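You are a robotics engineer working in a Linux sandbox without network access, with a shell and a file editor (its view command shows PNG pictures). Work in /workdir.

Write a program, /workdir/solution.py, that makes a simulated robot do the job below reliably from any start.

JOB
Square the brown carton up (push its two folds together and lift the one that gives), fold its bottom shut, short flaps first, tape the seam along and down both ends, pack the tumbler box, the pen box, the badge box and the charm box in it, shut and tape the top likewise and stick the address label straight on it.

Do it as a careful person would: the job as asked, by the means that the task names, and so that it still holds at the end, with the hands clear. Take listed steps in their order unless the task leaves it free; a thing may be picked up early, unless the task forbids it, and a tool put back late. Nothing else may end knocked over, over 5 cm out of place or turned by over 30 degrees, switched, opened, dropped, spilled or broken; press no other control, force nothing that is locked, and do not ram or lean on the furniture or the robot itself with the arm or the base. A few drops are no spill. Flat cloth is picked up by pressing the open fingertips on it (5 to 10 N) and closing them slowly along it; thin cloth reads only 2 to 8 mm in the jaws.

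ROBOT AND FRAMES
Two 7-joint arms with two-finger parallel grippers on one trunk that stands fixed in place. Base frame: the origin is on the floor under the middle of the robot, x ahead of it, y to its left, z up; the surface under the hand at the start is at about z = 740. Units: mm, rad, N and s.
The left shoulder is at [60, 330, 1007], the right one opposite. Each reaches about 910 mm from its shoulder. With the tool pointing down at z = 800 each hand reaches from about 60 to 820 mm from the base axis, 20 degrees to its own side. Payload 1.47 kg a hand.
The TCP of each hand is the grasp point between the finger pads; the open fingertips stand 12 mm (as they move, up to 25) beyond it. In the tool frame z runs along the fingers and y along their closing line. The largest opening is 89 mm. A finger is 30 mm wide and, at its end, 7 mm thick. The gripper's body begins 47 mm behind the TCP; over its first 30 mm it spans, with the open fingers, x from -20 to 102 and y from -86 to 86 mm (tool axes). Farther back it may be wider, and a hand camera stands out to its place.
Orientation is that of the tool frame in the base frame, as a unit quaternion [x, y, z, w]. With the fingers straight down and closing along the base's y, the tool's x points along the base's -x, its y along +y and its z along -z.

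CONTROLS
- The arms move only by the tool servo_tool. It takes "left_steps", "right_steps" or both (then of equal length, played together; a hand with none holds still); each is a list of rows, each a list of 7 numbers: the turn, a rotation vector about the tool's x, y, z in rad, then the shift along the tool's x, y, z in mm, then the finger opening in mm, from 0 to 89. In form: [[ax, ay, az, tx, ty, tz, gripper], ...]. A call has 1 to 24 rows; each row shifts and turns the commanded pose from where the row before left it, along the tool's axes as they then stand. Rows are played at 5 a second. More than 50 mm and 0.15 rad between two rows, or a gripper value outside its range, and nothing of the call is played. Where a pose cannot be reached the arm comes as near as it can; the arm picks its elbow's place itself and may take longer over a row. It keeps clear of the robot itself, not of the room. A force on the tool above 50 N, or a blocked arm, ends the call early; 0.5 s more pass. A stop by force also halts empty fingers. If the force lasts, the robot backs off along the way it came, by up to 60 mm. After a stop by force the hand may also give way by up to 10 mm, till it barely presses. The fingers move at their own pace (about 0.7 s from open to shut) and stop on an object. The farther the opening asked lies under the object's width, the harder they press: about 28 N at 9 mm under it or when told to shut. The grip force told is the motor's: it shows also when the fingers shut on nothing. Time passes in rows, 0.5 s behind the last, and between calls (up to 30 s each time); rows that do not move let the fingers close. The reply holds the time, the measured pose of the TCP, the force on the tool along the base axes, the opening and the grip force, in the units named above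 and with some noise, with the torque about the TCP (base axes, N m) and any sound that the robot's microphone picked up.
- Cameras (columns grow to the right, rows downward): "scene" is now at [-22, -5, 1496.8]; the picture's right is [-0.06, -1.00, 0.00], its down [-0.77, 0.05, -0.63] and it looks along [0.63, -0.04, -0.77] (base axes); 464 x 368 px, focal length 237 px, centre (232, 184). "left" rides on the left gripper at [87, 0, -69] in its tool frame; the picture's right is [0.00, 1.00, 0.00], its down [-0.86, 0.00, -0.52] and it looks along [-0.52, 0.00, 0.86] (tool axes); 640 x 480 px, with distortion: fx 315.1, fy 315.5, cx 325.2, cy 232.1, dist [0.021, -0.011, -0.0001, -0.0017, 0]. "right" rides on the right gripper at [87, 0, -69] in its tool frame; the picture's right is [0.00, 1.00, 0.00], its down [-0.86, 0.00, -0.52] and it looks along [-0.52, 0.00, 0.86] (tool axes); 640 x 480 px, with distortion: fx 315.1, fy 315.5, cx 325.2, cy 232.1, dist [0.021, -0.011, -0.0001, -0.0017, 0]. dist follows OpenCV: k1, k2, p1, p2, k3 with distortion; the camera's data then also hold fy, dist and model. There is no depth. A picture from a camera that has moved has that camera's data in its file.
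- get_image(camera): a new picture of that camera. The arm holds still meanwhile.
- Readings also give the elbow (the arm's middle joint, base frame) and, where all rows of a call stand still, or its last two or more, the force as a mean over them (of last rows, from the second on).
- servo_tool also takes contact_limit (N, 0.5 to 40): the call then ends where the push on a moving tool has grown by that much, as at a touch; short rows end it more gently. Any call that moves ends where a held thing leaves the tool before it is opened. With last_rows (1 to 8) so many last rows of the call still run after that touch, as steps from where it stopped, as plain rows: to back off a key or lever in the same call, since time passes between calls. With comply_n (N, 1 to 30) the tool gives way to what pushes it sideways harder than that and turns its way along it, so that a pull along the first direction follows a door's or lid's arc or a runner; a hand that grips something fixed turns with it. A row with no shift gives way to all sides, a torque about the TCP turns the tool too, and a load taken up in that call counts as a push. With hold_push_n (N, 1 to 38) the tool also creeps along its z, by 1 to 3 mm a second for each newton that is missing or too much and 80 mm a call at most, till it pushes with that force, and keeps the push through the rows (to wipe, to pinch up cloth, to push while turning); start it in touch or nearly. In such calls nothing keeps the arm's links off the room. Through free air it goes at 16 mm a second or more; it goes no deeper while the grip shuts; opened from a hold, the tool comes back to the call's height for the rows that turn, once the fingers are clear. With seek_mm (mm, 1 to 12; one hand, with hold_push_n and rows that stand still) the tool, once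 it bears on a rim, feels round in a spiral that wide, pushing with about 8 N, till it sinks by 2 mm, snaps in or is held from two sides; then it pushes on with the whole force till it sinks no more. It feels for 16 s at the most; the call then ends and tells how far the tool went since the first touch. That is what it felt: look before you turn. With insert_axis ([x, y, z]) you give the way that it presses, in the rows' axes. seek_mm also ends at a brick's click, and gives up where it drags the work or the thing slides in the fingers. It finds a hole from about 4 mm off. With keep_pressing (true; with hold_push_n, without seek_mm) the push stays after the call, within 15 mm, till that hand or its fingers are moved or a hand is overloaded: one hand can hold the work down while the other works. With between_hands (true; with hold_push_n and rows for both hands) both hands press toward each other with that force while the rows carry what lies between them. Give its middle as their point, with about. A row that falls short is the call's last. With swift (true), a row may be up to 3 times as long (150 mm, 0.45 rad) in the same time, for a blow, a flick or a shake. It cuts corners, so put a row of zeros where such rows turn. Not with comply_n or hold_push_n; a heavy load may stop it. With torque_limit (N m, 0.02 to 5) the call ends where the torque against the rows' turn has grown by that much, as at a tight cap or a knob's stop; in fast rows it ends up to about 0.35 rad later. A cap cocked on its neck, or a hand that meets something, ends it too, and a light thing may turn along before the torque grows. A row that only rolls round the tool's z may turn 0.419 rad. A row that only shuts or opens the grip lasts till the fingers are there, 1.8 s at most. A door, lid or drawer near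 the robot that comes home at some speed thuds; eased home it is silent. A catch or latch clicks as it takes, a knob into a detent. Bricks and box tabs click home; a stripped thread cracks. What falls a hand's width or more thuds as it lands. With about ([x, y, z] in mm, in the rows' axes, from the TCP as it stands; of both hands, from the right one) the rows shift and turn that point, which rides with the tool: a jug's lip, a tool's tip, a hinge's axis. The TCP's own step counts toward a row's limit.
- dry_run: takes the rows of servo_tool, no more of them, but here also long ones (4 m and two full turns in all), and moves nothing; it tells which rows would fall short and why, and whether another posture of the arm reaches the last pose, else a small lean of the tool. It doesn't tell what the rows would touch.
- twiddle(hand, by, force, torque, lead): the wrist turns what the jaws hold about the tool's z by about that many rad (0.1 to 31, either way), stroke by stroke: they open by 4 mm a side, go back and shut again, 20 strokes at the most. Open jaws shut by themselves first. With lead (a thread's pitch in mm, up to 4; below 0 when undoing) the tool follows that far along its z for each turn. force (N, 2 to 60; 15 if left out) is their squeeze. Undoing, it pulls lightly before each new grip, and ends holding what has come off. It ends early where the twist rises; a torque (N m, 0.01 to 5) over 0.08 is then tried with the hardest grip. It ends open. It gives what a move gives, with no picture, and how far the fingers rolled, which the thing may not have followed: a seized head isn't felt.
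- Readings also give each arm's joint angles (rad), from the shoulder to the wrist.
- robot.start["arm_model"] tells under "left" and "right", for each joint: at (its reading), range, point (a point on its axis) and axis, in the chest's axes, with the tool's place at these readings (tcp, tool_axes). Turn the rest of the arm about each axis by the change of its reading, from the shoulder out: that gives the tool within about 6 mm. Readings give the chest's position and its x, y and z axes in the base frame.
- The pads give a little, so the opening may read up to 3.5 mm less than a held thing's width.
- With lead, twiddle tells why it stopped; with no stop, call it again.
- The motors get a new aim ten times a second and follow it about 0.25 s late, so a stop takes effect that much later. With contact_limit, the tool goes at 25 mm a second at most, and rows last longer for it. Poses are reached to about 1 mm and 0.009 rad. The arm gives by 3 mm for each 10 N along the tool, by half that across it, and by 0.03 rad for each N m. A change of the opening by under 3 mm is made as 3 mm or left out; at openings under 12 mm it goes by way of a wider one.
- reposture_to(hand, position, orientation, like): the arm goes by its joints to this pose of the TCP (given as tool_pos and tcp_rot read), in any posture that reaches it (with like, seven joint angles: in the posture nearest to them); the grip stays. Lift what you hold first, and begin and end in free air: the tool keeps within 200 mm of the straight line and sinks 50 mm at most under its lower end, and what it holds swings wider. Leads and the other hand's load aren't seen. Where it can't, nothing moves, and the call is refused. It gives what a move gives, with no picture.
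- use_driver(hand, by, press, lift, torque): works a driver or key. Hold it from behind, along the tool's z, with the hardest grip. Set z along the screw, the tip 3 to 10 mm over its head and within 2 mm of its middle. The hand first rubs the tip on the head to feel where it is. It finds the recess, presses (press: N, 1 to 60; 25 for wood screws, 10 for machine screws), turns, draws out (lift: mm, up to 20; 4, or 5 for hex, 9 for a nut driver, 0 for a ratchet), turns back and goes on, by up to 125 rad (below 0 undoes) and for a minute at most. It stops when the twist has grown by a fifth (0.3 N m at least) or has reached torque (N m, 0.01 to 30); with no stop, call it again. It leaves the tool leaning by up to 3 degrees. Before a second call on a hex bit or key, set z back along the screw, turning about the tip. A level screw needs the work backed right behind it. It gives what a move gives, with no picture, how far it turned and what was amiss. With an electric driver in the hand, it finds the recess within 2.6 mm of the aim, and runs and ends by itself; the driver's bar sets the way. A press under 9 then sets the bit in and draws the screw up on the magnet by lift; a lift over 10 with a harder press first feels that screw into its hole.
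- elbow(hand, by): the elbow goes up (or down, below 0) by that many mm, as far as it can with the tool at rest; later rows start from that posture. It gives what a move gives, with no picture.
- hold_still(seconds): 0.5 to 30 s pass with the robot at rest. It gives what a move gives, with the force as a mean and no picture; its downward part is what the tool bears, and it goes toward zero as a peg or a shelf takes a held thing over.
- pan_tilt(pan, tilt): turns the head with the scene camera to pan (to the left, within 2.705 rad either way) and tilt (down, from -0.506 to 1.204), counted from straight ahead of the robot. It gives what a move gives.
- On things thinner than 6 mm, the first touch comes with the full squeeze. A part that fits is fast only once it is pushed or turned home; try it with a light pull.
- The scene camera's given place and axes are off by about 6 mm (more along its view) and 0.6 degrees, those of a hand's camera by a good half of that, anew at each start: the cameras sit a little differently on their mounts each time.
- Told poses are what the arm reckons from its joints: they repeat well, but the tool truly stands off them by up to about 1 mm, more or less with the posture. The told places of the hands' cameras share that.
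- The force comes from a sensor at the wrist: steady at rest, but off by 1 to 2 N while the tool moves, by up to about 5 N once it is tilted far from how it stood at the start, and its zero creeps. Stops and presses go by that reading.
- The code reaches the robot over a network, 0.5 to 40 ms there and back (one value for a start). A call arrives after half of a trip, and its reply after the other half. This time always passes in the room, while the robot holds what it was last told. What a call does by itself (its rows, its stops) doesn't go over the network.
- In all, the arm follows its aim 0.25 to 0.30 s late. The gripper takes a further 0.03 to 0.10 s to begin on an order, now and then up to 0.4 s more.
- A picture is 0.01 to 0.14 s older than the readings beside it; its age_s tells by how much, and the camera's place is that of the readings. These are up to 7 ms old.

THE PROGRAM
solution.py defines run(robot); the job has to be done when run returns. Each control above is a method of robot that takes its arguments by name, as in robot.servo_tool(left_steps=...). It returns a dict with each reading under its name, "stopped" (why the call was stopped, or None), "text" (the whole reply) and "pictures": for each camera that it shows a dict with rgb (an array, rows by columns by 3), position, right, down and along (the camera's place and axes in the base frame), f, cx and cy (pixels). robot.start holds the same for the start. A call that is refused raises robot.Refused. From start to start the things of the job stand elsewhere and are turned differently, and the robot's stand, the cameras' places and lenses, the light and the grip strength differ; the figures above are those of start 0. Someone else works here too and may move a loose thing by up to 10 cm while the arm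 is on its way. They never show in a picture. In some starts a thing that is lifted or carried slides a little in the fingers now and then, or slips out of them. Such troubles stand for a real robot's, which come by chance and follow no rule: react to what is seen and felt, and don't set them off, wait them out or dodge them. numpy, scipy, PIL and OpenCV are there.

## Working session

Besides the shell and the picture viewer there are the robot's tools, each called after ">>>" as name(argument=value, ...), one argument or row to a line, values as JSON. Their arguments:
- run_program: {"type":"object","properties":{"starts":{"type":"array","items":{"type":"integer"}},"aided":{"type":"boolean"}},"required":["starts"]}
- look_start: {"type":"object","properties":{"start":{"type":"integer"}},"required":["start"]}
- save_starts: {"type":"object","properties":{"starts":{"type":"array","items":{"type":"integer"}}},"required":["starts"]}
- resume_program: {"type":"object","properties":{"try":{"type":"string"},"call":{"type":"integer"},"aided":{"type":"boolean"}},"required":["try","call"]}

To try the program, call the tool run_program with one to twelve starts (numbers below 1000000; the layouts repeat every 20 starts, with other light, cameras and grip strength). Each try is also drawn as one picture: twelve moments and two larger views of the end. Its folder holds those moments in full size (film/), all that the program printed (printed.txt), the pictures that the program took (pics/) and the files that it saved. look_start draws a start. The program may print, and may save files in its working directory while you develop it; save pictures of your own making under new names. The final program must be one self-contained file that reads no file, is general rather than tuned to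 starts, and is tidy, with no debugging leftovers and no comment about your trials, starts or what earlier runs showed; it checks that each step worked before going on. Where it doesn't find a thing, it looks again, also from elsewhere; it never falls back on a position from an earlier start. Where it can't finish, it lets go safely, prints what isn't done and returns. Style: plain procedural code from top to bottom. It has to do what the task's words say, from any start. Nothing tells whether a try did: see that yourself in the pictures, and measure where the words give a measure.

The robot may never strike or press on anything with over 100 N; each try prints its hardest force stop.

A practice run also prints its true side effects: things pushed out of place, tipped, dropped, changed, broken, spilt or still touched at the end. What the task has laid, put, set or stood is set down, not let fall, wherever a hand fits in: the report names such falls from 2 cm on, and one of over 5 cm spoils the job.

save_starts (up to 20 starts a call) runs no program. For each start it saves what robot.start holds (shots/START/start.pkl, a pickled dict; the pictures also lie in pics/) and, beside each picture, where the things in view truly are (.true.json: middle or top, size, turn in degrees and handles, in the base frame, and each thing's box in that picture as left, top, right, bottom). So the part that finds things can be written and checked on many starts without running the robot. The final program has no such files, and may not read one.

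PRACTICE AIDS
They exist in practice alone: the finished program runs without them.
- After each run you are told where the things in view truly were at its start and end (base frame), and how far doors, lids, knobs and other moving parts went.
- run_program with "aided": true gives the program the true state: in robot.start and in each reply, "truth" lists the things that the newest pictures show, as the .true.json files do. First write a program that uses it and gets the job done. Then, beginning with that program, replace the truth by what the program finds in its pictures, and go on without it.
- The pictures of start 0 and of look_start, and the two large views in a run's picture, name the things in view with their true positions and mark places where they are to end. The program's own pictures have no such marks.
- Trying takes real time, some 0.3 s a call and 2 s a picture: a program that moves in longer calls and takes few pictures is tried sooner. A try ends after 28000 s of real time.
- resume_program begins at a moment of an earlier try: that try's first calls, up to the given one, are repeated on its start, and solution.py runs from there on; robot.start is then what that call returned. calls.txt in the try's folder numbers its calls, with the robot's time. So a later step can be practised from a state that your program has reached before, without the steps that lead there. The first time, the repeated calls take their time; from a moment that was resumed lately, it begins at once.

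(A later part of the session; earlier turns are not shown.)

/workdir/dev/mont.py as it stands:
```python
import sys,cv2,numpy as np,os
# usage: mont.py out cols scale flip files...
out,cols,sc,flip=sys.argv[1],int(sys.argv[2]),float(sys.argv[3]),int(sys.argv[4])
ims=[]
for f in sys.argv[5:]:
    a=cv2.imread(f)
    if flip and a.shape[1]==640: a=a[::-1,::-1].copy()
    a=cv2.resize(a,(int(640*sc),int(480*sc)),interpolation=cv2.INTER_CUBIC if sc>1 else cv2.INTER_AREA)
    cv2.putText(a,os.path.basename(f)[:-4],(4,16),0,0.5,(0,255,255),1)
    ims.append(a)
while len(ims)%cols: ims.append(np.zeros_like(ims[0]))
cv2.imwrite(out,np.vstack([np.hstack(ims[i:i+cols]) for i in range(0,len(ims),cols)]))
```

>>> run_program(
  starts=[0],
)

```text
start 0: the program ran to its end; ended at 22 s after 21 calls; force stops 0; side effects: oc label is still touched; picture: runs/023_start0/film.png
truly, at the start (base frame, mm): brown carton middle [440.0, -160.0, 742.0], turned -90.0 degrees; tumbler box middle [538.0, 242.0, 768.0], turned -148.0 degrees; brown carton inside top [395.0, -160.0, 828.0], turned -90.0 degrees; pen box middle [388.0, 87.0, 752.0], turned -77.0 degrees; badge box middle [618.0, -77.0, 755.0], turned 21.0 degrees; charm box middle [511.0, 8.0, 752.0], turned 122.0 degrees; address label middle [650.0, 75.0, 830.0], turned -90.0 degrees; brown carton back bottom flap middle [346.0, -330.0, 752.0], turned to 0.0 degrees (shut 90.0, open 0.0); brown carton back wall middle [440.0, -330.0, 752.0], turned to 178.0 degrees (shut 90.0, open 0.0); brown carton front bottom flap middle [346.0, -160.0, 742.0], turned to 0.0 degrees (shut 90.0, open 0.0); brown carton left bottom flap middle [350.0, -125.0, 749.0], turned to 0.0 degrees (shut 90.0,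 open 0.0); brown carton left wall middle [440.0, -125.0, 749.0], turned to 2.0 degrees (shut 90.0, open 0.0); brown carton back top flap middle [534.0, -330.0, 752.0], turned to 0.0 degrees (shut 90.0, open 0.0); brown carton front top flap middle [534.0, -160.0, 742.0], turned to 0.0 degrees (shut 90.0, open 0.0); brown carton left top flap middle [530.0, -125.0, 749.0], turned to 0.0 degrees (shut 90.0, open 0.0); label block middle [650.0, 75.0, 785.0], turned -90.0 degrees
truly, at the end (base frame, mm): tumbler box middle [538.0, 242.0, 768.0], turned -148.0 degrees; brown carton inside top [395.0, -160.0, 828.0], turned -90.0 degrees; pen box middle [388.0, 87.0, 752.0], turned -77.0 degrees; badge box middle [618.0, -77.0, 755.0], turned 21.0 degrees; charm box middle [511.0, 8.0, 752.0], turned 122.0 degrees; address label middle [648.0, 75.0, 866.0], turned -90.0 degrees; label block middle [650.0, 75.0, 785.0], turned -90.0 degrees; brown carton left top flap middle [530.0, -125.0, 749.0], turned to 0.0 degrees (shut 90.0, open 0.0); brown carton left wall middle [440.0, -125.0, 749.0], turned to 2.0 degrees (shut 90.0, open 0.0); brown carton left bottom flap middle [350.0, -125.0, 749.0], turned to 0.0 degrees (shut 90.0, open 0.0); leaflet middle [829.0, -245.0, 873.0], turned -90.0 degrees; brown carton front bottom flap middle [346.0, -160.0, 742.0], turned to 0.0 degrees (shut 90.0, open 0.0); brown carton back top flap middle [534.0, -330.0, 752.0], turned to 0.0 degrees (shut 90.0, open 0.0); brown carton back wall middle [440.0, -330.0, 752.0], turned to 178.0 degrees (shut 90.0, open 0.0); brown carton back bottom flap middle [346.0, -330.0, 752.0], turned to 0.0 degrees (shut 90.0, open 0.0)
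truly, parts that move: brown carton back bottom flap turns from 90 (shut) to 0 (open) degrees: 0 at the start, 0 to 0 on the way, 0 at the end; brown carton back wall turns from 90 (shut) to 0 (open) degrees: 178 at the start, 178 to 178 on the way, 178 at the end; brown carton front bottom flap turns from 90 (shut) to 0 (open) degrees: 0 at the start, 0 to 0 on the way, 0 at the end; brown carton left bottom flap turns from 90 (shut) to 0 (open) degrees: 0 at the start, 0 to 0 on the way, 0 at the end; brown carton left wall turns from 90 (shut) to 0 (open) degrees: 2 at the start, 2 to 2 on the way, 2 at the end; brown carton back top flap turns from 90 (shut) to 0 (open) degrees: 0 at the start, 0 to 0 on the way, 0 at the end; brown carton front top flap turns from 90 (shut) to 0 (open) degrees: 0 at the start, 0 to 0 on the way, 0 at the end; brown carton left top flap turns from 90 (shut) to 0 (open) degrees: 0 at the start, 0 to 0 on the way, 0 at the end
   reach right [0.57, 0.46, -0.18, 1.83, 1.2, 0.7, 1.34] [0.567, 0.461, -0.171, 1.833, 1.192, 0.696, 1.346] t 7.2
   reach left score 0.45 [0.92, 0.26, -0.09, 2.52, -2.27, 1.31, 1.31] [0.876, 0.262, -0.051, 2.522, -2.281, 1.323, 1.312] t 13.3
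[at] t=16.0 l [583.   75.7 829.5] F[-0.3 -0.8 -0.1] w24 | r [612.6   4.5 889.9] F[-0.4 -0.3 -0.1] w89 
[shut] t=17.4 l [582.9  75.7 830.6] F[-0.8 -0.4  2.9] w0 | r [612.6   4.5 890. ] F[-0.3 -0.3 -0.3] w89 
0.3 23.4
[up 5] t=18.2 l [582.6  74.4 834.6] F[-0.3 -0.5 -0.3] w0 | r [612.7   4.5 889.9] F[-0.5 -0.2 -0.2] w89 

[up 15] t=19.2 l [583.1  75.6 844.4] F[-0.2 -0.9  0. ] w0 | r [612.7   4.5 889.9] F[-0.6 -0.2 -0.2] w89 

[up 30] t=20.5 l [582.6  75.  859.4] F[-0.4 -0.8 -0.1] w0 | r [612.7   4.5 889.9] F[-0.5 -0.2 -0.3] w89 

[up 50] t=21.9 l [582.8  75.3 879.7] F[-0.1 -0.4  0. ] w0 | r [612.7   4.5 889.9] F[-0.5 -0.2 -0.3] w89
```

```bash
cd /workdir; python3 dev/mont.py tmp/a.png 3 0.8 1 runs/023_start0/{r0,r1,r2,r3,r105,r115,r130,r150,l2}.png
```

```text
(no output)
```

View /workdir/tmp/a.png

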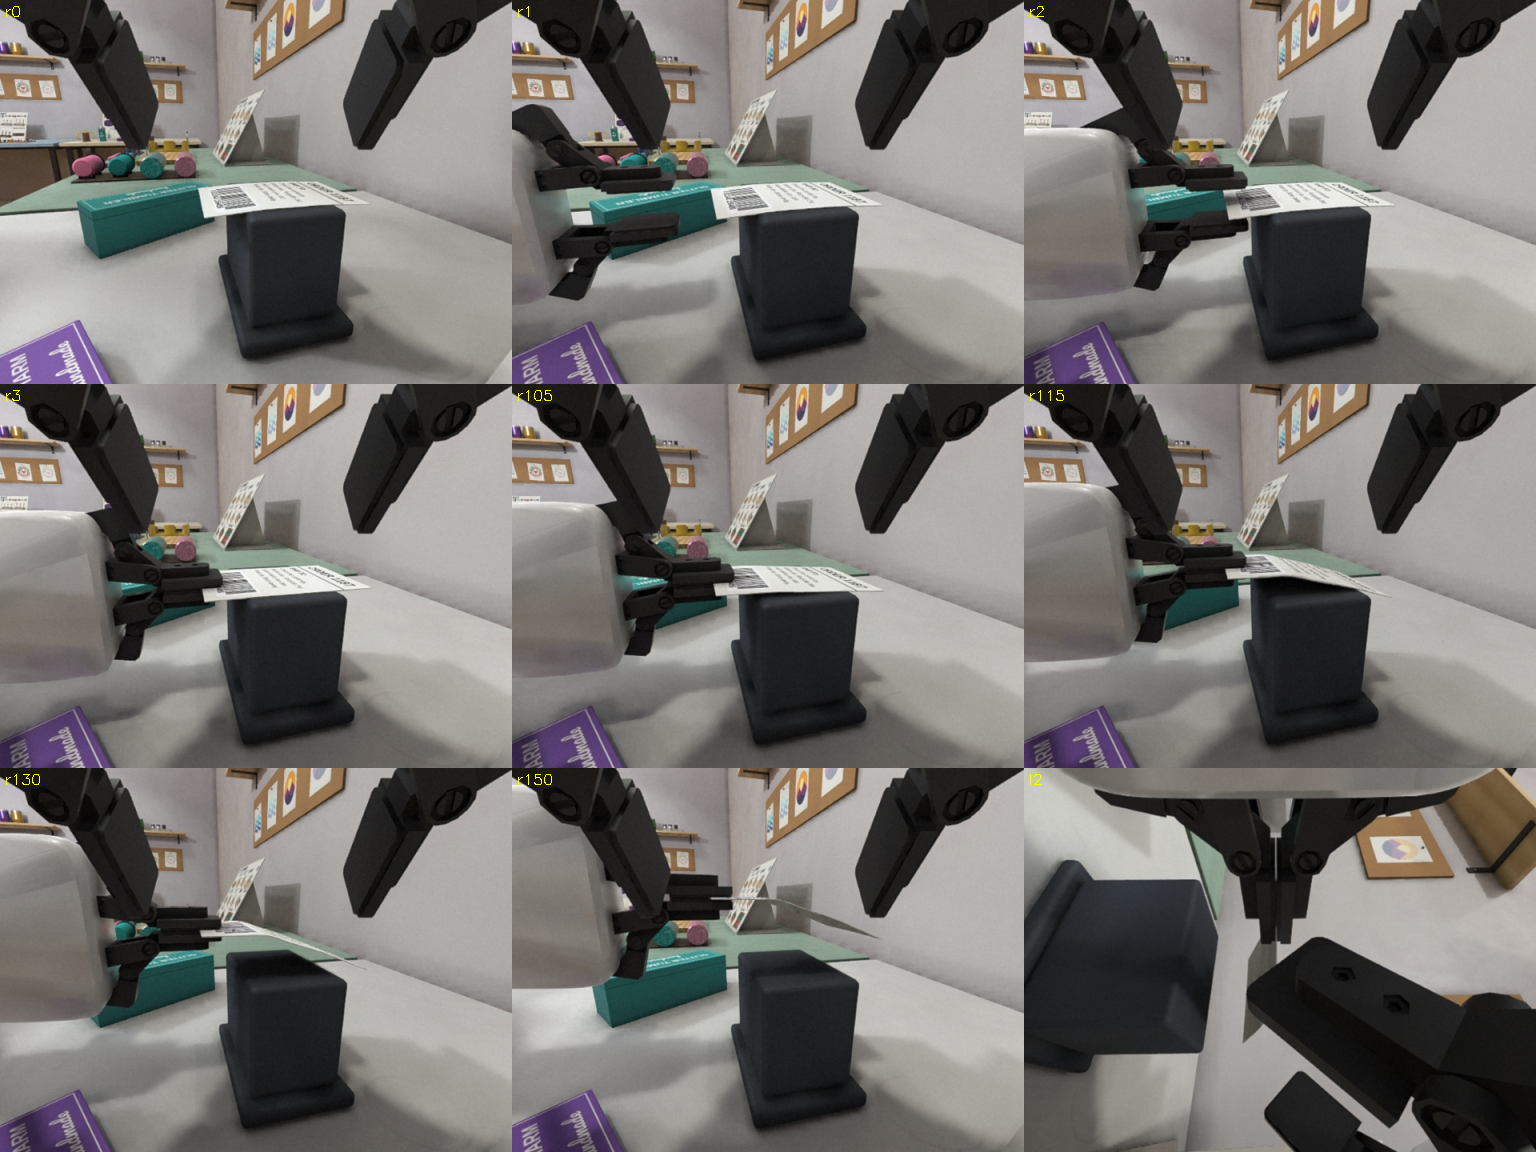

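```bash
cd /workdir/dev; ls; cat lib.py; cat chk.sh
```

```text
base0.py
chk.sh
e1.py
e10.py
e11.py
e12.py
e13.py
e14.py
e15.py
e16.py
e17.py
e18.py
e19.py
e2.py
e3.py
e4.py
e5.py
e6.py
e7.py
e8.py
e9.py
geo.py
k1.py
k2.py
k3.py
k4.py
k5.py
k6.py
k7.py
kin.py
lib.py
maps.py
mont.py
import numpy as np, cv2, json, pickle
from scipy.spatial.transform import Rotation as Rot
np.set_printoptions(precision=1, suppress=True, linewidth=200)
S = {}
HANDS = ('left', 'right')
X, Y, Z = np.eye(3)
def unit(v):
    v = np.asarray(v, float); return v / np.linalg.norm(v)
def turn(axis, deg):
    return Rot.from_rotvec(unit(axis) * np.radians(deg)).as_matrix()
def frame(z, x):
    z = unit(z); x = np.asarray(x, float); x = unit(x - z * (x @ z))
    return np.column_stack([x, np.cross(z, x), z])
def note(r):
    S.setdefault('r', {}).update(r)
    if 'truth' in r:
        for t in r['truth']: S.setdefault('T', {})[t['name'].replace('brown carton ', '')] = dict(t, at=S['r'].get('clock'))
    return r
def begin(robot):
    S['robot'] = robot; note(robot.start); load_model(dict({'arm_model': MODEL, 'chest position': [0, 0, 1007]}, **robot.start))
    if 'left_tool_pos' not in robot.start: note(robot.hold_still(seconds=0.5))
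    for h in HANDS: S['g' + h] = 89 if S['r'][h + '_width'] > 87 else (0 if S['r'][h + '_finger_force'] > 5 or S['r'][h + '_width'] < 2 else S['r'][h + '_width'])
def pose(h):
    r = S['r']
    return np.array(r[h + '_tool_pos'], float), Rot.from_quat(r[h + '_tcp_rot']).as_matrix()
def force(h): return np.array(S['r'][h + '_contact_force'], float)
def state(tag=''):
    r = S['r']
    print('[%s] t=%.1f' % (tag, r['clock']), ' | '.join('%s %s F%s w%.0f' % (h[0], pose(h)[0], force(h), r[h + '_width']) for h in HANDS), (r.get('stopped') or '')[:110])
def base(h, keep):
    return S['cmd' + h] if keep and 'cmd' + h in S else pose(h)
def go(left=None, right=None, step=45, ang=0.14, tag=None, keep=False, **kw):
    """left/right: a waypoint (p, R[, g]) or a list of them."""
    paths = {h: (w if isinstance(w, list) else [w]) for h, w in (('left', left), ('right', right)) if w is not None}
    cur = {h: base(h, keep) for h in paths}; dense = {h: [] for h in paths}
    for i in range(len(next(iter(paths.values())))):
        n = 1; tgt = {}
        for h, w in paths.items():
            p = cur[h][0] if w[i][0] is None else np.asarray(w[i][0], float); R = cur[h][1] if w[i][1] is None else w[i][1]
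            if len(w[i]) > 2 and w[i][2] is not None: S['g' + h] = w[i][2]
            rv = Rot.from_matrix(cur[h][1].T @ R).as_rotvec(); tgt[h] = (p, R, rv)
            n = max(n, int(np.ceil(np.linalg.norm(p - cur[h][0]) / step)), int(np.ceil(np.linalg.norm(rv) / ang)))
        for h in paths:
            p, R, rv = tgt[h]
            for k in range(1, n + 1):
                dense[h].append((cur[h][0] + (p - cur[h][0]) * k / n, cur[h][1] @ Rot.from_rotvec(rv * k / n).as_matrix(), S['g' + h]))
            cur[h] = (p, R)
    N = len(next(iter(dense.values()))); prev = {h: base(h, keep) for h in paths}
    for i in range(0, N, 24):
        args = {}
        for h in paths:
            p0, R0 = prev[h]; rows = []
            for p, R, g in dense[h][i:i + 24]:
                rows.append([float(v) for v in (*Rot.from_matrix(R0.T @ R).as_rotvec(), *(R0.T @ (p - p0)), g)]); p0, R0 = p, R
            args[h + '_steps'] = rows; prev[h] = (p0, R0)
        r = note(S['robot'].servo_tool(**args, **kw))
        if r['stopped']: break
    for h in paths:
        S['cmd' + h] = pose(h) if r['stopped'] else cur[h]
        e = pose(h)[0] - cur[h][0]; a = np.degrees(Rot.from_matrix(pose(h)[1].T @ cur[h][1]).magnitude())
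        if (np.linalg.norm(e) > 4 or a > 2) and not kw.get('contact_limit') and np.linalg.norm(force(h)) < 3:
            print('   short', h, e, round(a, 1), S['r'][h + '_joint angles'], r['text'].split('head pan')[-1][20:300].strip())
    if tag is not None or r['stopped']: state(tag or '')
    return r
CAM_AT = np.array([87, 0, -69.])
CAM_AXES = np.column_stack([[0, 1, 0], [-0.8554, 0, -0.518], [-0.518, 0, 0.8554]])
def cam_pose(target, dist, along, up):
    a = unit(along); d = np.asarray(up, float); d = unit(d - a * (d @ a))
    u, _, vt = np.linalg.svd(np.column_stack([np.cross(d, a), d, a]) @ CAM_AXES.T); R = u @ vt
    return np.asarray(target, float) - a * dist - R @ CAM_AT, R
def snap(cam, name=None):
    r = note(S['robot'].get_image(camera=cam)); c = r['pictures'][cam]
    if name:
        cv2.imwrite(name + '.png', c['rgb'][..., ::-1])
        json.dump({k: (v.tolist() if hasattr(v, 'tolist') else v) for k, v in c.items() if k != 'rgb'}, open(name + '.json', 'w'))
    return c
def truth(tag=''):
    T = S.get('T', {}); now = S['r'].get('clock'); c = T.get('brown carton', {})
    print('   T', tag, c.get('centre'), c.get('yaw'), c.get('tilt'), '' if c.get('at') == now else '(old)', ' '.join('%s=%.4g' % (''.join(w[0] if w != 'back' else 'k' for w in n.split()), t['now']) for n, t in sorted(T.items()) if 'now' in t and t['at'] == now))
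def arm_fk(h, q):
    """Tool place, tool axes, and each joint's point and axis, in the base frame."""
    m = S['model'][h]; R = np.eye(3); t = S['chest'].copy(); pts = []; axes = []
    for a, p, d in zip(m['axis'], m['point'], np.asarray(q) - m['at']):
        pts.append(R @ p + t); axes.append(R @ a)
        K = np.array([[0, -a[2], a[1]], [a[2], 0, -a[0]], [-a[1], a[0], 0]])
        Q = np.eye(3) + np.sin(d) * K + (1 - np.cos(d)) * K @ K
        t = t + R @ (p - Q @ p); R = R @ Q
    return R @ m['tcp'] + t, R @ m['tool_axes'], np.array(pts), np.array(axes)
def arm_ik(h, p, R, q, rest=None, its=60):
    """Joint angles for a pose, found from q, drawn toward rest; with the error that is left."""
    lim = S['model'][h]['range']; q = np.array(q, float)
    for i in range(its):
        p0, R0, pts, axes = arm_fk(h, q)
        e = np.r_[(p - p0) / 300, Rot.from_matrix(R @ R0.T).as_rotvec()]
        if np.linalg.norm(e) < 1e-3 and (rest is None or i > its // 2): break
        J = np.vstack([np.cross(axes, p0 - pts).T / 300, axes.T])
        Ji = J.T @ np.linalg.inv(J @ J.T + 2e-3 * np.eye(6)); d = Ji @ e
        if rest is not None and i <= its // 2: d += (np.eye(7) - Ji @ J) @ (rest - q) * 0.3
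        q = np.clip(q + d * min(1, 0.4 / max(1e-9, np.abs(d).max())), lim[:, 0], lim[:, 1])
    return q, np.linalg.norm(e) * 300
def load_model(start):
    S['chest'] = np.array(start['chest position'], float); S['model'] = {}
    for h, m in start['arm_model'].items():
        m = {k: np.array(v, float) for k, v in m.items()}
        m['axis'] /= np.linalg.norm(m['axis'], axis=1)[:, None]
        u, _, vt = np.linalg.svd(m['tool_axes'].T); m['tool_axes'] = u @ vt
        S['model'][h] = m
MODEL = {'left': {'at': [0.88122, -0.29025, -0.21293, 2.02947, -0.06178, 1.39591, -2.45481], 'range': [[-3.05433, 3.05433], [-2.02458, 2.05949], [-3.05433, 3.05433], [-0.05236, 3.15905], [-3.05433, 3.05433], [-1.65806, 3.10669], [-3.05433, 3.05433]], 'point': [[60.0, 330.0, 0.0], [60.0, 330.0, 0.0], [6.7, 394.7, 280.7], [46.5, 363.8, 295.4], [320.5, 144.9, 312.2], [320.5, 144.9, 312.2], [379.3, 96.6, 215.3]], 'axis': [[0.0, 0.0, -1.0], [0.7715, 0.6362, 0.0], [0.182, -0.2208, -0.9582], [0.6253, 0.778, -0.0605], [-0.761, 0.6251, 0.1734], [0.6348, 0.7727, 0.0004], [-0.0006, 0.0001, 1.0]], 'slides': [False, False, False, False, False, False, False], 'tcp': [379.4, 96.6, 65.5], 'tool_axes': [[-1.0, 0.001, -0.0006], [0.001, 1.0, -0.0001], [0.0006, -0.0001, -1.0]]}, 'right': {'at': [1.30062, -0.72431, -0.75695, 2.22198, -0.47456, 1.50011, -2.41938], 'range': [[-3.05433, 3.05433], [-2.02458, 2.05949], [-3.05433, 3.05433], [-0.05236, 3.15905], [-3.05433, 3.05433], [-1.65806, 3.10669], [-3.05433, 3.05433]], 'point': [[60.0, -330.0, 0.0], [60.0, -330.0, 0.0], [8.2, -517.1, 219.4], [50.6, -499.2, 244.7], [334.1, -296.9, 289.2], [334.1, -296.9, 289.2], [391.2, -246.8, 192.2]], 'axis': [[0.0, 0.0, 1.0], [-0.9637, 0.2669, 0.0], [-0.1768, -0.6386, 0.7489], [-0.5634, 0.6896, 0.455], [0.7491, 0.6587, -0.0709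], [-0.6604, 0.7509, -0.0009], [0.0005, -0.0008, -1.0]], 'slides': [False, False, False, False, False, False, False], 'tcp': [391.3, -246.9, 42.4], 'tool_axes': [[-1.0, 0.0009, -0.0005], [0.0009, 1.0, -0.0008], [0.0005, -0.0008, -1.0]]}}

REST = np.array([0.6, -0.3, -0.4, 2.0, -0.2, 1.3, 0.0])
def joints(h): return np.array(S['r'][h + '_joint angles'])
def best_posture(h, p, R):
    lim = S['model'][h]['range']; best = None
    for q5 in (-0.2, -1.5, 1.5):
        for q7 in (-2, 0, 2):
            q0 = REST.copy(); q0[4] = q5; q0[6] = q7
            q, err = arm_ik(h, np.asarray(p, float), R, q0, q0)
            margin = np.minimum(q - lim[:, 0], lim[:, 1] - q)
            cost = err + np.abs(q - REST)[:6].sum() + 10 * np.maximum(0, 0.4 - margin).sum()
            if best is None or cost < best[0]: best = (cost, q)
    return best[1]
def reach(h, p, R, tag=None):
    q = best_posture(h, p, R)
    r = note(S['robot'].reposture_to(hand=h, position=[float(v) for v in p], orientation=[float(v) for v in Rot.from_matrix(R).as_quat()], like=[float(v) for v in q]))
    S['cmd' + h] = pose(h)
    print('   reach', h, np.round(q, 2).tolist(), S['r'][h + '_joint angles'], 't', r['clock'])
    if tag is not None or r['stopped']: state(tag or '')
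def follow(h, path, seeds=None):
    """The joint angles at the first pose from which the whole path keeps farthest off the limits."""
    lim = S['model'][h]['range']; best = (-1e9, None)
    for q5 in (-1.5, -0.2, 1.5):
        for q7 in (-2, 0, 2):
            q0 = REST.copy(); q0[4] = q5; q0[6] = q7
            q, err = arm_ik(h, *path[0][:2], q0, q0, its=40)
            if err > 2: continue
            qs = [q]; worst = 0
            for w in path[1:]:
                q, err = arm_ik(h, w[0], w[1], q); qs.append(q); worst = max(worst, err)
            qs = np.array(qs); score = min(0.5, np.minimum(qs - lim[:, 0], lim[:, 1] - qs).min()) - worst - 0.03 * np.abs(qs[0] - REST)[:4].sum()
            if score > best[0]: best = (score, qs[0])
    return best
def reach_for(h, path, tag=None):
    score, q = follow(h, path); p, R = path[0][:2]
    r = note(S['robot'].reposture_to(hand=h, position=[float(v) for v in p], orientation=[float(v) for v in Rot.from_matrix(R).as_quat()], like=[float(v) for v in q]))
    S['cmd' + h] = pose(h)
    print('   reach', h, 'score %.2f' % score, np.round(q, 2).tolist(), S['r'][h + '_joint angles'], 't', r['clock'])
    if tag is not None or r['stopped']: state(tag or '')
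def jt(): print('   J', S['r']['left_joint angles'], S['r']['right_joint angles'])
def hold(s): return note(S['robot'].hold_still(seconds=s))
def rad(a): return np.radians(a)
def tip_pose(point, m, R, g=0):
    """The closed fingertips touch a face at point; m is the face's outward normal."""
    return np.asarray(point, float) + m * (15 * abs(m @ R[:, 0]) + 7 * abs(m @ R[:, 1])) - 25 * R[:, 2], R, g
def flap_pose(H, n, th, r, R, gap=0):
    d = np.cos(rad(th)) * Z - np.sin(rad(th)) * n; m = np.cos(rad(th)) * n + np.sin(rad(th)) * Z
    return tip_pose(H + r * d + (1.75 + gap) * m, m, R)
def pitched(n, p, x=None):
    z = -n * np.cos(rad(p)) - Z * np.sin(rad(p))
    return frame(z, Z * np.cos(rad(p)) - n * np.sin(rad(p)) if x is None else x)
def squeeze_pose(c, e, side, roll, pitch, half, g=45):
    f = np.cross(e, Z); up = np.cos(rad(roll)) * Z + np.sin(rad(roll)) * f
    a = rad(pitch); z = -side * e * np.cos(a) - up * np.sin(a)
    R = frame(z, up)
    return c + side * e * half - 22.5 * z - 12 * R[:, 0] * np.sign(pitch), R, g
def tip_len(g): return np.interp(g, [0, 30, 45, 60, 75, 89], [25, 24.3, 23, 21, 17.5, 12])
def tip_pose(point, m, R, g=0):
    """The fingertips touch a face, their middle over point; m is the face's outward normal."""
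    return np.asarray(point, float) + m * (15 * abs(m @ R[:, 0]) + (7 + g / 2) * abs(m @ R[:, 1])) - tip_len(g) * R[:, 2], R, g
def flap_pose(H, n, th, r, R, gap=0, g=0):
    d = np.cos(rad(th)) * Z - np.sin(rad(th)) * n; m = np.cos(rad(th)) * n + np.sin(rad(th)) * Z
    return tip_pose(H + r * d + (1.75 + gap) * m, m, R, g)
def two(ws, **kw): return go(left=[w['left'] for w in ws], right=[w['right'] for w in ws], **dict(dict(keep=True), **kw))
def carton():
    T = S['T']; c = (np.array(T['left wall']['centre']) + T['right wall']['centre']) / 2
    return c, turn(Z, T['brown carton']['yaw'] + 90) @ Y
def edge_pose(H, n, th, R, press=1.0, lift=0, g=0):
    """The fingertips bear down on the flap's upper edge."""
    d = np.cos(rad(th)) * Z - np.sin(rad(th)) * n; m = np.cos(rad(th)) * n + np.sin(rad(th)) * Z
    depth = press * np.interp(th, [0, 3, 8, 20, 30, 45, 60, 90], [2.5, 5, 7, 7, 5, 3.2, 2.5, 2])
    return tip_pose(H + 85 * d + 1.75 * m + (lift - depth) * Z, Z, R, g)
GUN = dict(delta=30, u=-187, w=1.0)
def gun_hand(roller, u, v, g=0):
    w = np.cross(u, v); d = rad(GUN['delta'])
    return np.asarray(roller, float) + GUN['u'] * u + 33.5 * v + GUN['w'] * w, frame(-w * np.cos(d) + u * np.sin(d), u), g
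def gun_pose(roller, t, alpha):
    a = rad(alpha); return gun_hand(roller, -np.cos(a) * t - np.sin(a) * Z, -np.sin(a) * t + np.cos(a) * Z)
def tq(h): return np.round(S['r'][h + '_torque'], 2).tolist()
def extra(r): return r['text'].split('head pan')[1].split('\n', 1)[1].strip()[:200] if '\n' in r['text'].split('head pan')[1] else ''
def corner_pose(point, R, g):
    return np.asarray(point, float) + 15 * R[:, 0] - tip_len(g) * R[:, 2], R, g
#!/bin/bash
# builds solution.py from lib + given files and checks it for simple slips
cd /workdir/dev; cat "$@" > ../solution.py; python3 -m pyflakes ../solution.py 2>/dev/null | grep -v 'imported but\|never used' ; python3 -m py_compile ../solution.py; date
```

```bash
cd /workdir/dev; for f in e7.py e10.py e12.py; do echo "#### $f"; cat $f; done
```

```text
#### e7.py
def run(robot):
    begin(robot); state('begin')
    RD = frame(-Z, X)
    S['cmdleft'] = (np.array([440, -32, 767.4]), RD); S['cmdright'] = (np.array([440, -458, 766.4]), RD)
    yA0 = -37.
    def yA(th): return yA0 - 170 * (1 - np.cos(np.radians(min(th, 90))))
    def right(th, pre, down=0):
        t = np.radians(th); yB = yA(th) - 240
        g = np.radians(np.clip((th - 20) * 0.6, 0, 38)); R = frame([0, -np.sin(g), -np.cos(g)], X)
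        inner = np.array([0, np.cos(g), -np.sin(g)])
        corner = np.array([440, yB - 170 * np.cos(t) - 3.5 * np.sin(t) + pre, 743.5 + 170 * np.sin(t) + 1.5 - down])
        return (corner - 12 * inner - 15.5 * R[:, 2], R, 0)
    def left(th, pre):
        g = np.radians(np.clip(th - 25, 0, 48)); R = frame([0, -np.sin(g), -np.cos(g)], X)
        h = 2.4 + 14 * np.sin(g)
        edge = np.array([440, yA(th) - pre + (3.5 / np.sin(np.radians(th)) - max(0, h - 3.5) / np.tan(np.radians(th)) if th > 25 else 0), 740 + h])
        inner = np.array([0, -np.cos(g), np.sin(g)])
        return (edge - 7 * inner - 25 * R[:, 2], R, 0)
    for seq in ([(2, 8), (2.5, 16), (3.5, 16), (5, 15), (7, 13)], [(10, 10), (14, 7), (20, 5)], [(30, 4), (40, 4), (50, 4), (60, 4)], [(70, 3), (80, 3), (90, 3)]):
        r = go(left=[left(*a) for a in seq], right=[right(*a) for a in seq], step=4 if seq[0][0] < 10 else 12, keep=True, tag=str(seq[-1])); snap('scene'); truth()
    go(right=right(90, 3, 3), keep=True, tag='down'); snap('scene', 's0'); truth()
    p, R = pose('left'); go(left=[(p + [0, 60, 60], R), (p + [0, 200, 200], R)], tag='left away'); snap('left', 'l0'); truth()
    for seq in ([(100, 2, 3), (110, 1, 3)], [(120, 1, 3), (130, 0, 3)], [(140, 0, 2), (150, 0, 2)], [(145, 0, 0), (140, 0, 0)], [(135, 0, 0), (130, 0, 0)], [(125, 0, 0), (120, 0, 0)], [(115, 0, 0), (110, 0, 0)], [(105, 0, 0), (100, 0, 0)], [(95, 0, 0), (90, 0, 0)]):
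        r = go(right=[right(*a) for a in seq], step=10, keep=True, tag=str(seq[-1])); truth()
    snap('left', 'l3'); snap('scene', 's3'); truth()
#### e10.py
def squeeze_pose(c, e, side, roll, pitch, half, g=45):
    f = np.cross(e, Z); up = np.cos(np.radians(roll)) * Z + np.sin(np.radians(roll)) * f
    a = np.radians(pitch); z = -side * e * np.cos(a) - up * np.sin(a)
    R = frame(z, up)
    return c + side * e * half - 22.5 * z - 12 * R[:, 0] * np.sign(pitch), R, g
def run(robot):
    begin(robot); state('begin')
    def right(th, pre, down=0, yB=-449):
        t = np.radians(th)
        g = np.radians(np.clip((th - 20) * 0.6, 0, 38)); R = frame([0, -np.sin(g), -np.cos(g)], X)
        inner = np.array([0, np.cos(g), -np.sin(g)])
        corner = np.array([440, yB - 170 * np.cos(t) - 3.5 * np.sin(t) + pre, 743.5 + 170 * np.sin(t) + 1.5 - down])
        return (corner - 12 * inner - 15.5 * R[:, 2], R, 0)
    S['cmdright'] = right(129, 2, 3)[:2]
    hold(10)
    for th in (115, 100, 90, 80):
        go(right=right(th, -2, -2), step=12, keep=True); truth('%d F=%s' % (th, force('right')))
    p, R = pose('right'); go(right=(p + [0, -60, 30], R)); snap('scene'); truth('rest')
    c = np.array(S['T']['brown carton']['centre'], float); print(c)
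    c = np.array([c[0], c[1], 850.])
    P = lambda c, roll, half: dict(left=squeeze_pose(c, Y, 1, roll, 25, half), right=squeeze_pose(c, Y, -1, roll, 25, half))
    for h in HANDS:
        reach_for(h, [P(c + 30 * Z, -30, 190)[h]] + [P(c, r, 118)[h] for r in (-30, 0, 30, 60)])
    go(**P(c, -30, 135), tag='near'); jt(); snap('scene', 's0')
    for half in (124, 121, 118, 115):
        go(**P(c, -30, half), keep=True, step=4, tag='half %d' % half); truth()
    snap('left', 'l0')
    go(**P(c + 60 * Z, -30, 115), keep=True, step=12, tag='lifted'); truth()
    W = [P(c + 60 * Z, r, 115) for r in (-15, 0, 15, 30, 45, 60)]
    go(left=[w['left'] for w in W], right=[w['right'] for w in W], keep=True, ang=0.1, tag='turned'); jt(); snap('scene', 's1'); truth()
    print({k: v.get('centre') for k, v in S['T'].items()})
    c2 = np.array([c[0], c[1], 876.])
    for dz in (6, 2, 0, -2):
        go(**P(c2 + dz * Z, 60, 115), keep=True, step=8, tag='down %d' % dz); truth()
    go(**P(c2 - 2 * Z, 60, 124), keep=True, step=3, tag='let go')
    go(**P(c2 + 10 * Z, 60, 170), keep=True, step=20, tag='away'); snap('scene', 's2'); snap('left', 'l2'); snap('right', 'r2'); truth()
    print({k: v.get('centre') for k, v in S['T'].items()})
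#### e12.py
def run(robot):
    begin(robot); state('begin')
    P = lambda c, roll, half: dict(left=squeeze_pose(c, Y, 1, roll, 25, half), right=squeeze_pose(c, Y, -1, roll, 25, half))
    for h in HANDS: S['cmd' + h] = P(np.array([440, -334, 910.]), 60, 115)[h][:2]; S['g' + h] = 45
    c2 = np.array([505, -240, 876.])
    two([P(c2 + 34 * Z, 60, 115)], step=20, tag='carried'); truth()
    two([P(c2 + 4 * Z, 60, 115), P(c2, 60, 118)], step=8, tag='down'); truth()
    two([P(c2, 60, 126)], step=3, tag='let go')
    two([P(c2 + 10 * Z, 60, 170)], step=20, tag='away'); snap('scene'); truth()
    c, e = carton(); f = np.cross(e, Z); print(c, e)
    def short(side, th, gap=0, r=55):
        n = side * e; return flap_pose(c + 121.7 * n + 47 * Z, n, th, r, pitched(n, np.interp(th, [0, 90, 135], [30, 50, 62])), gap, 50)
    def both(ths, gap=0, **kw): return two([dict(left=short(1, t, gap), right=short(-1, t, gap)) for t in ths], **kw)
    both([0], 50); jt()
    both([0], 5)
    for t in (10, 30, 50, 70, 90, 110):
        both([t - 10, t], step=12, tag='fold %d' % t); truth()
        if np.linalg.norm(force('right')) > 15: return
    jt(); snap('scene', 's0')
    hold(12); state('held'); truth()
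    both([100, 90, 80, 70, 60, 50], 3, step=12, tag='back'); truth()
    both([40], 100); snap('scene', 's1'); snap('left', 'l1'); truth()
    c, e = carton(); f = np.cross(e, Z); print(c, e)
    def long(side, th, gap=0, r=55, s=0):
        n = side * f
        R = frame(-Z - 0.3 * n + side * 0.4 * e, X)
        return flap_pose(c + 86.7 * n + 50.7 * Z + s * e, n, th, r, R, gap)
    for h, side in (('left', -1), ('right', 1)):
        p, R, g = long(side, 0, 25)
        reach_for(h, [(p + 70 * Z, R)] + [long(side, t) for t in (0, 45, 90)])
    def both(ths, gap=0, **kw): return two([dict(left=long(-1, t, gap), right=long(1, t, gap)) for t in ths], **kw)
    both([0], 25, tag='long'); jt()
    for t in (0, 5, 10, 15, 20, 25, 30, 40, 50, 60, 70, 80, 90):
        both([t], step=12, tag='long %d' % t); truth()
        if np.linalg.norm(force('right')) > 18: break
    snap('scene', 's2'); snap('left', 'l2'); snap('right', 'r2')
```

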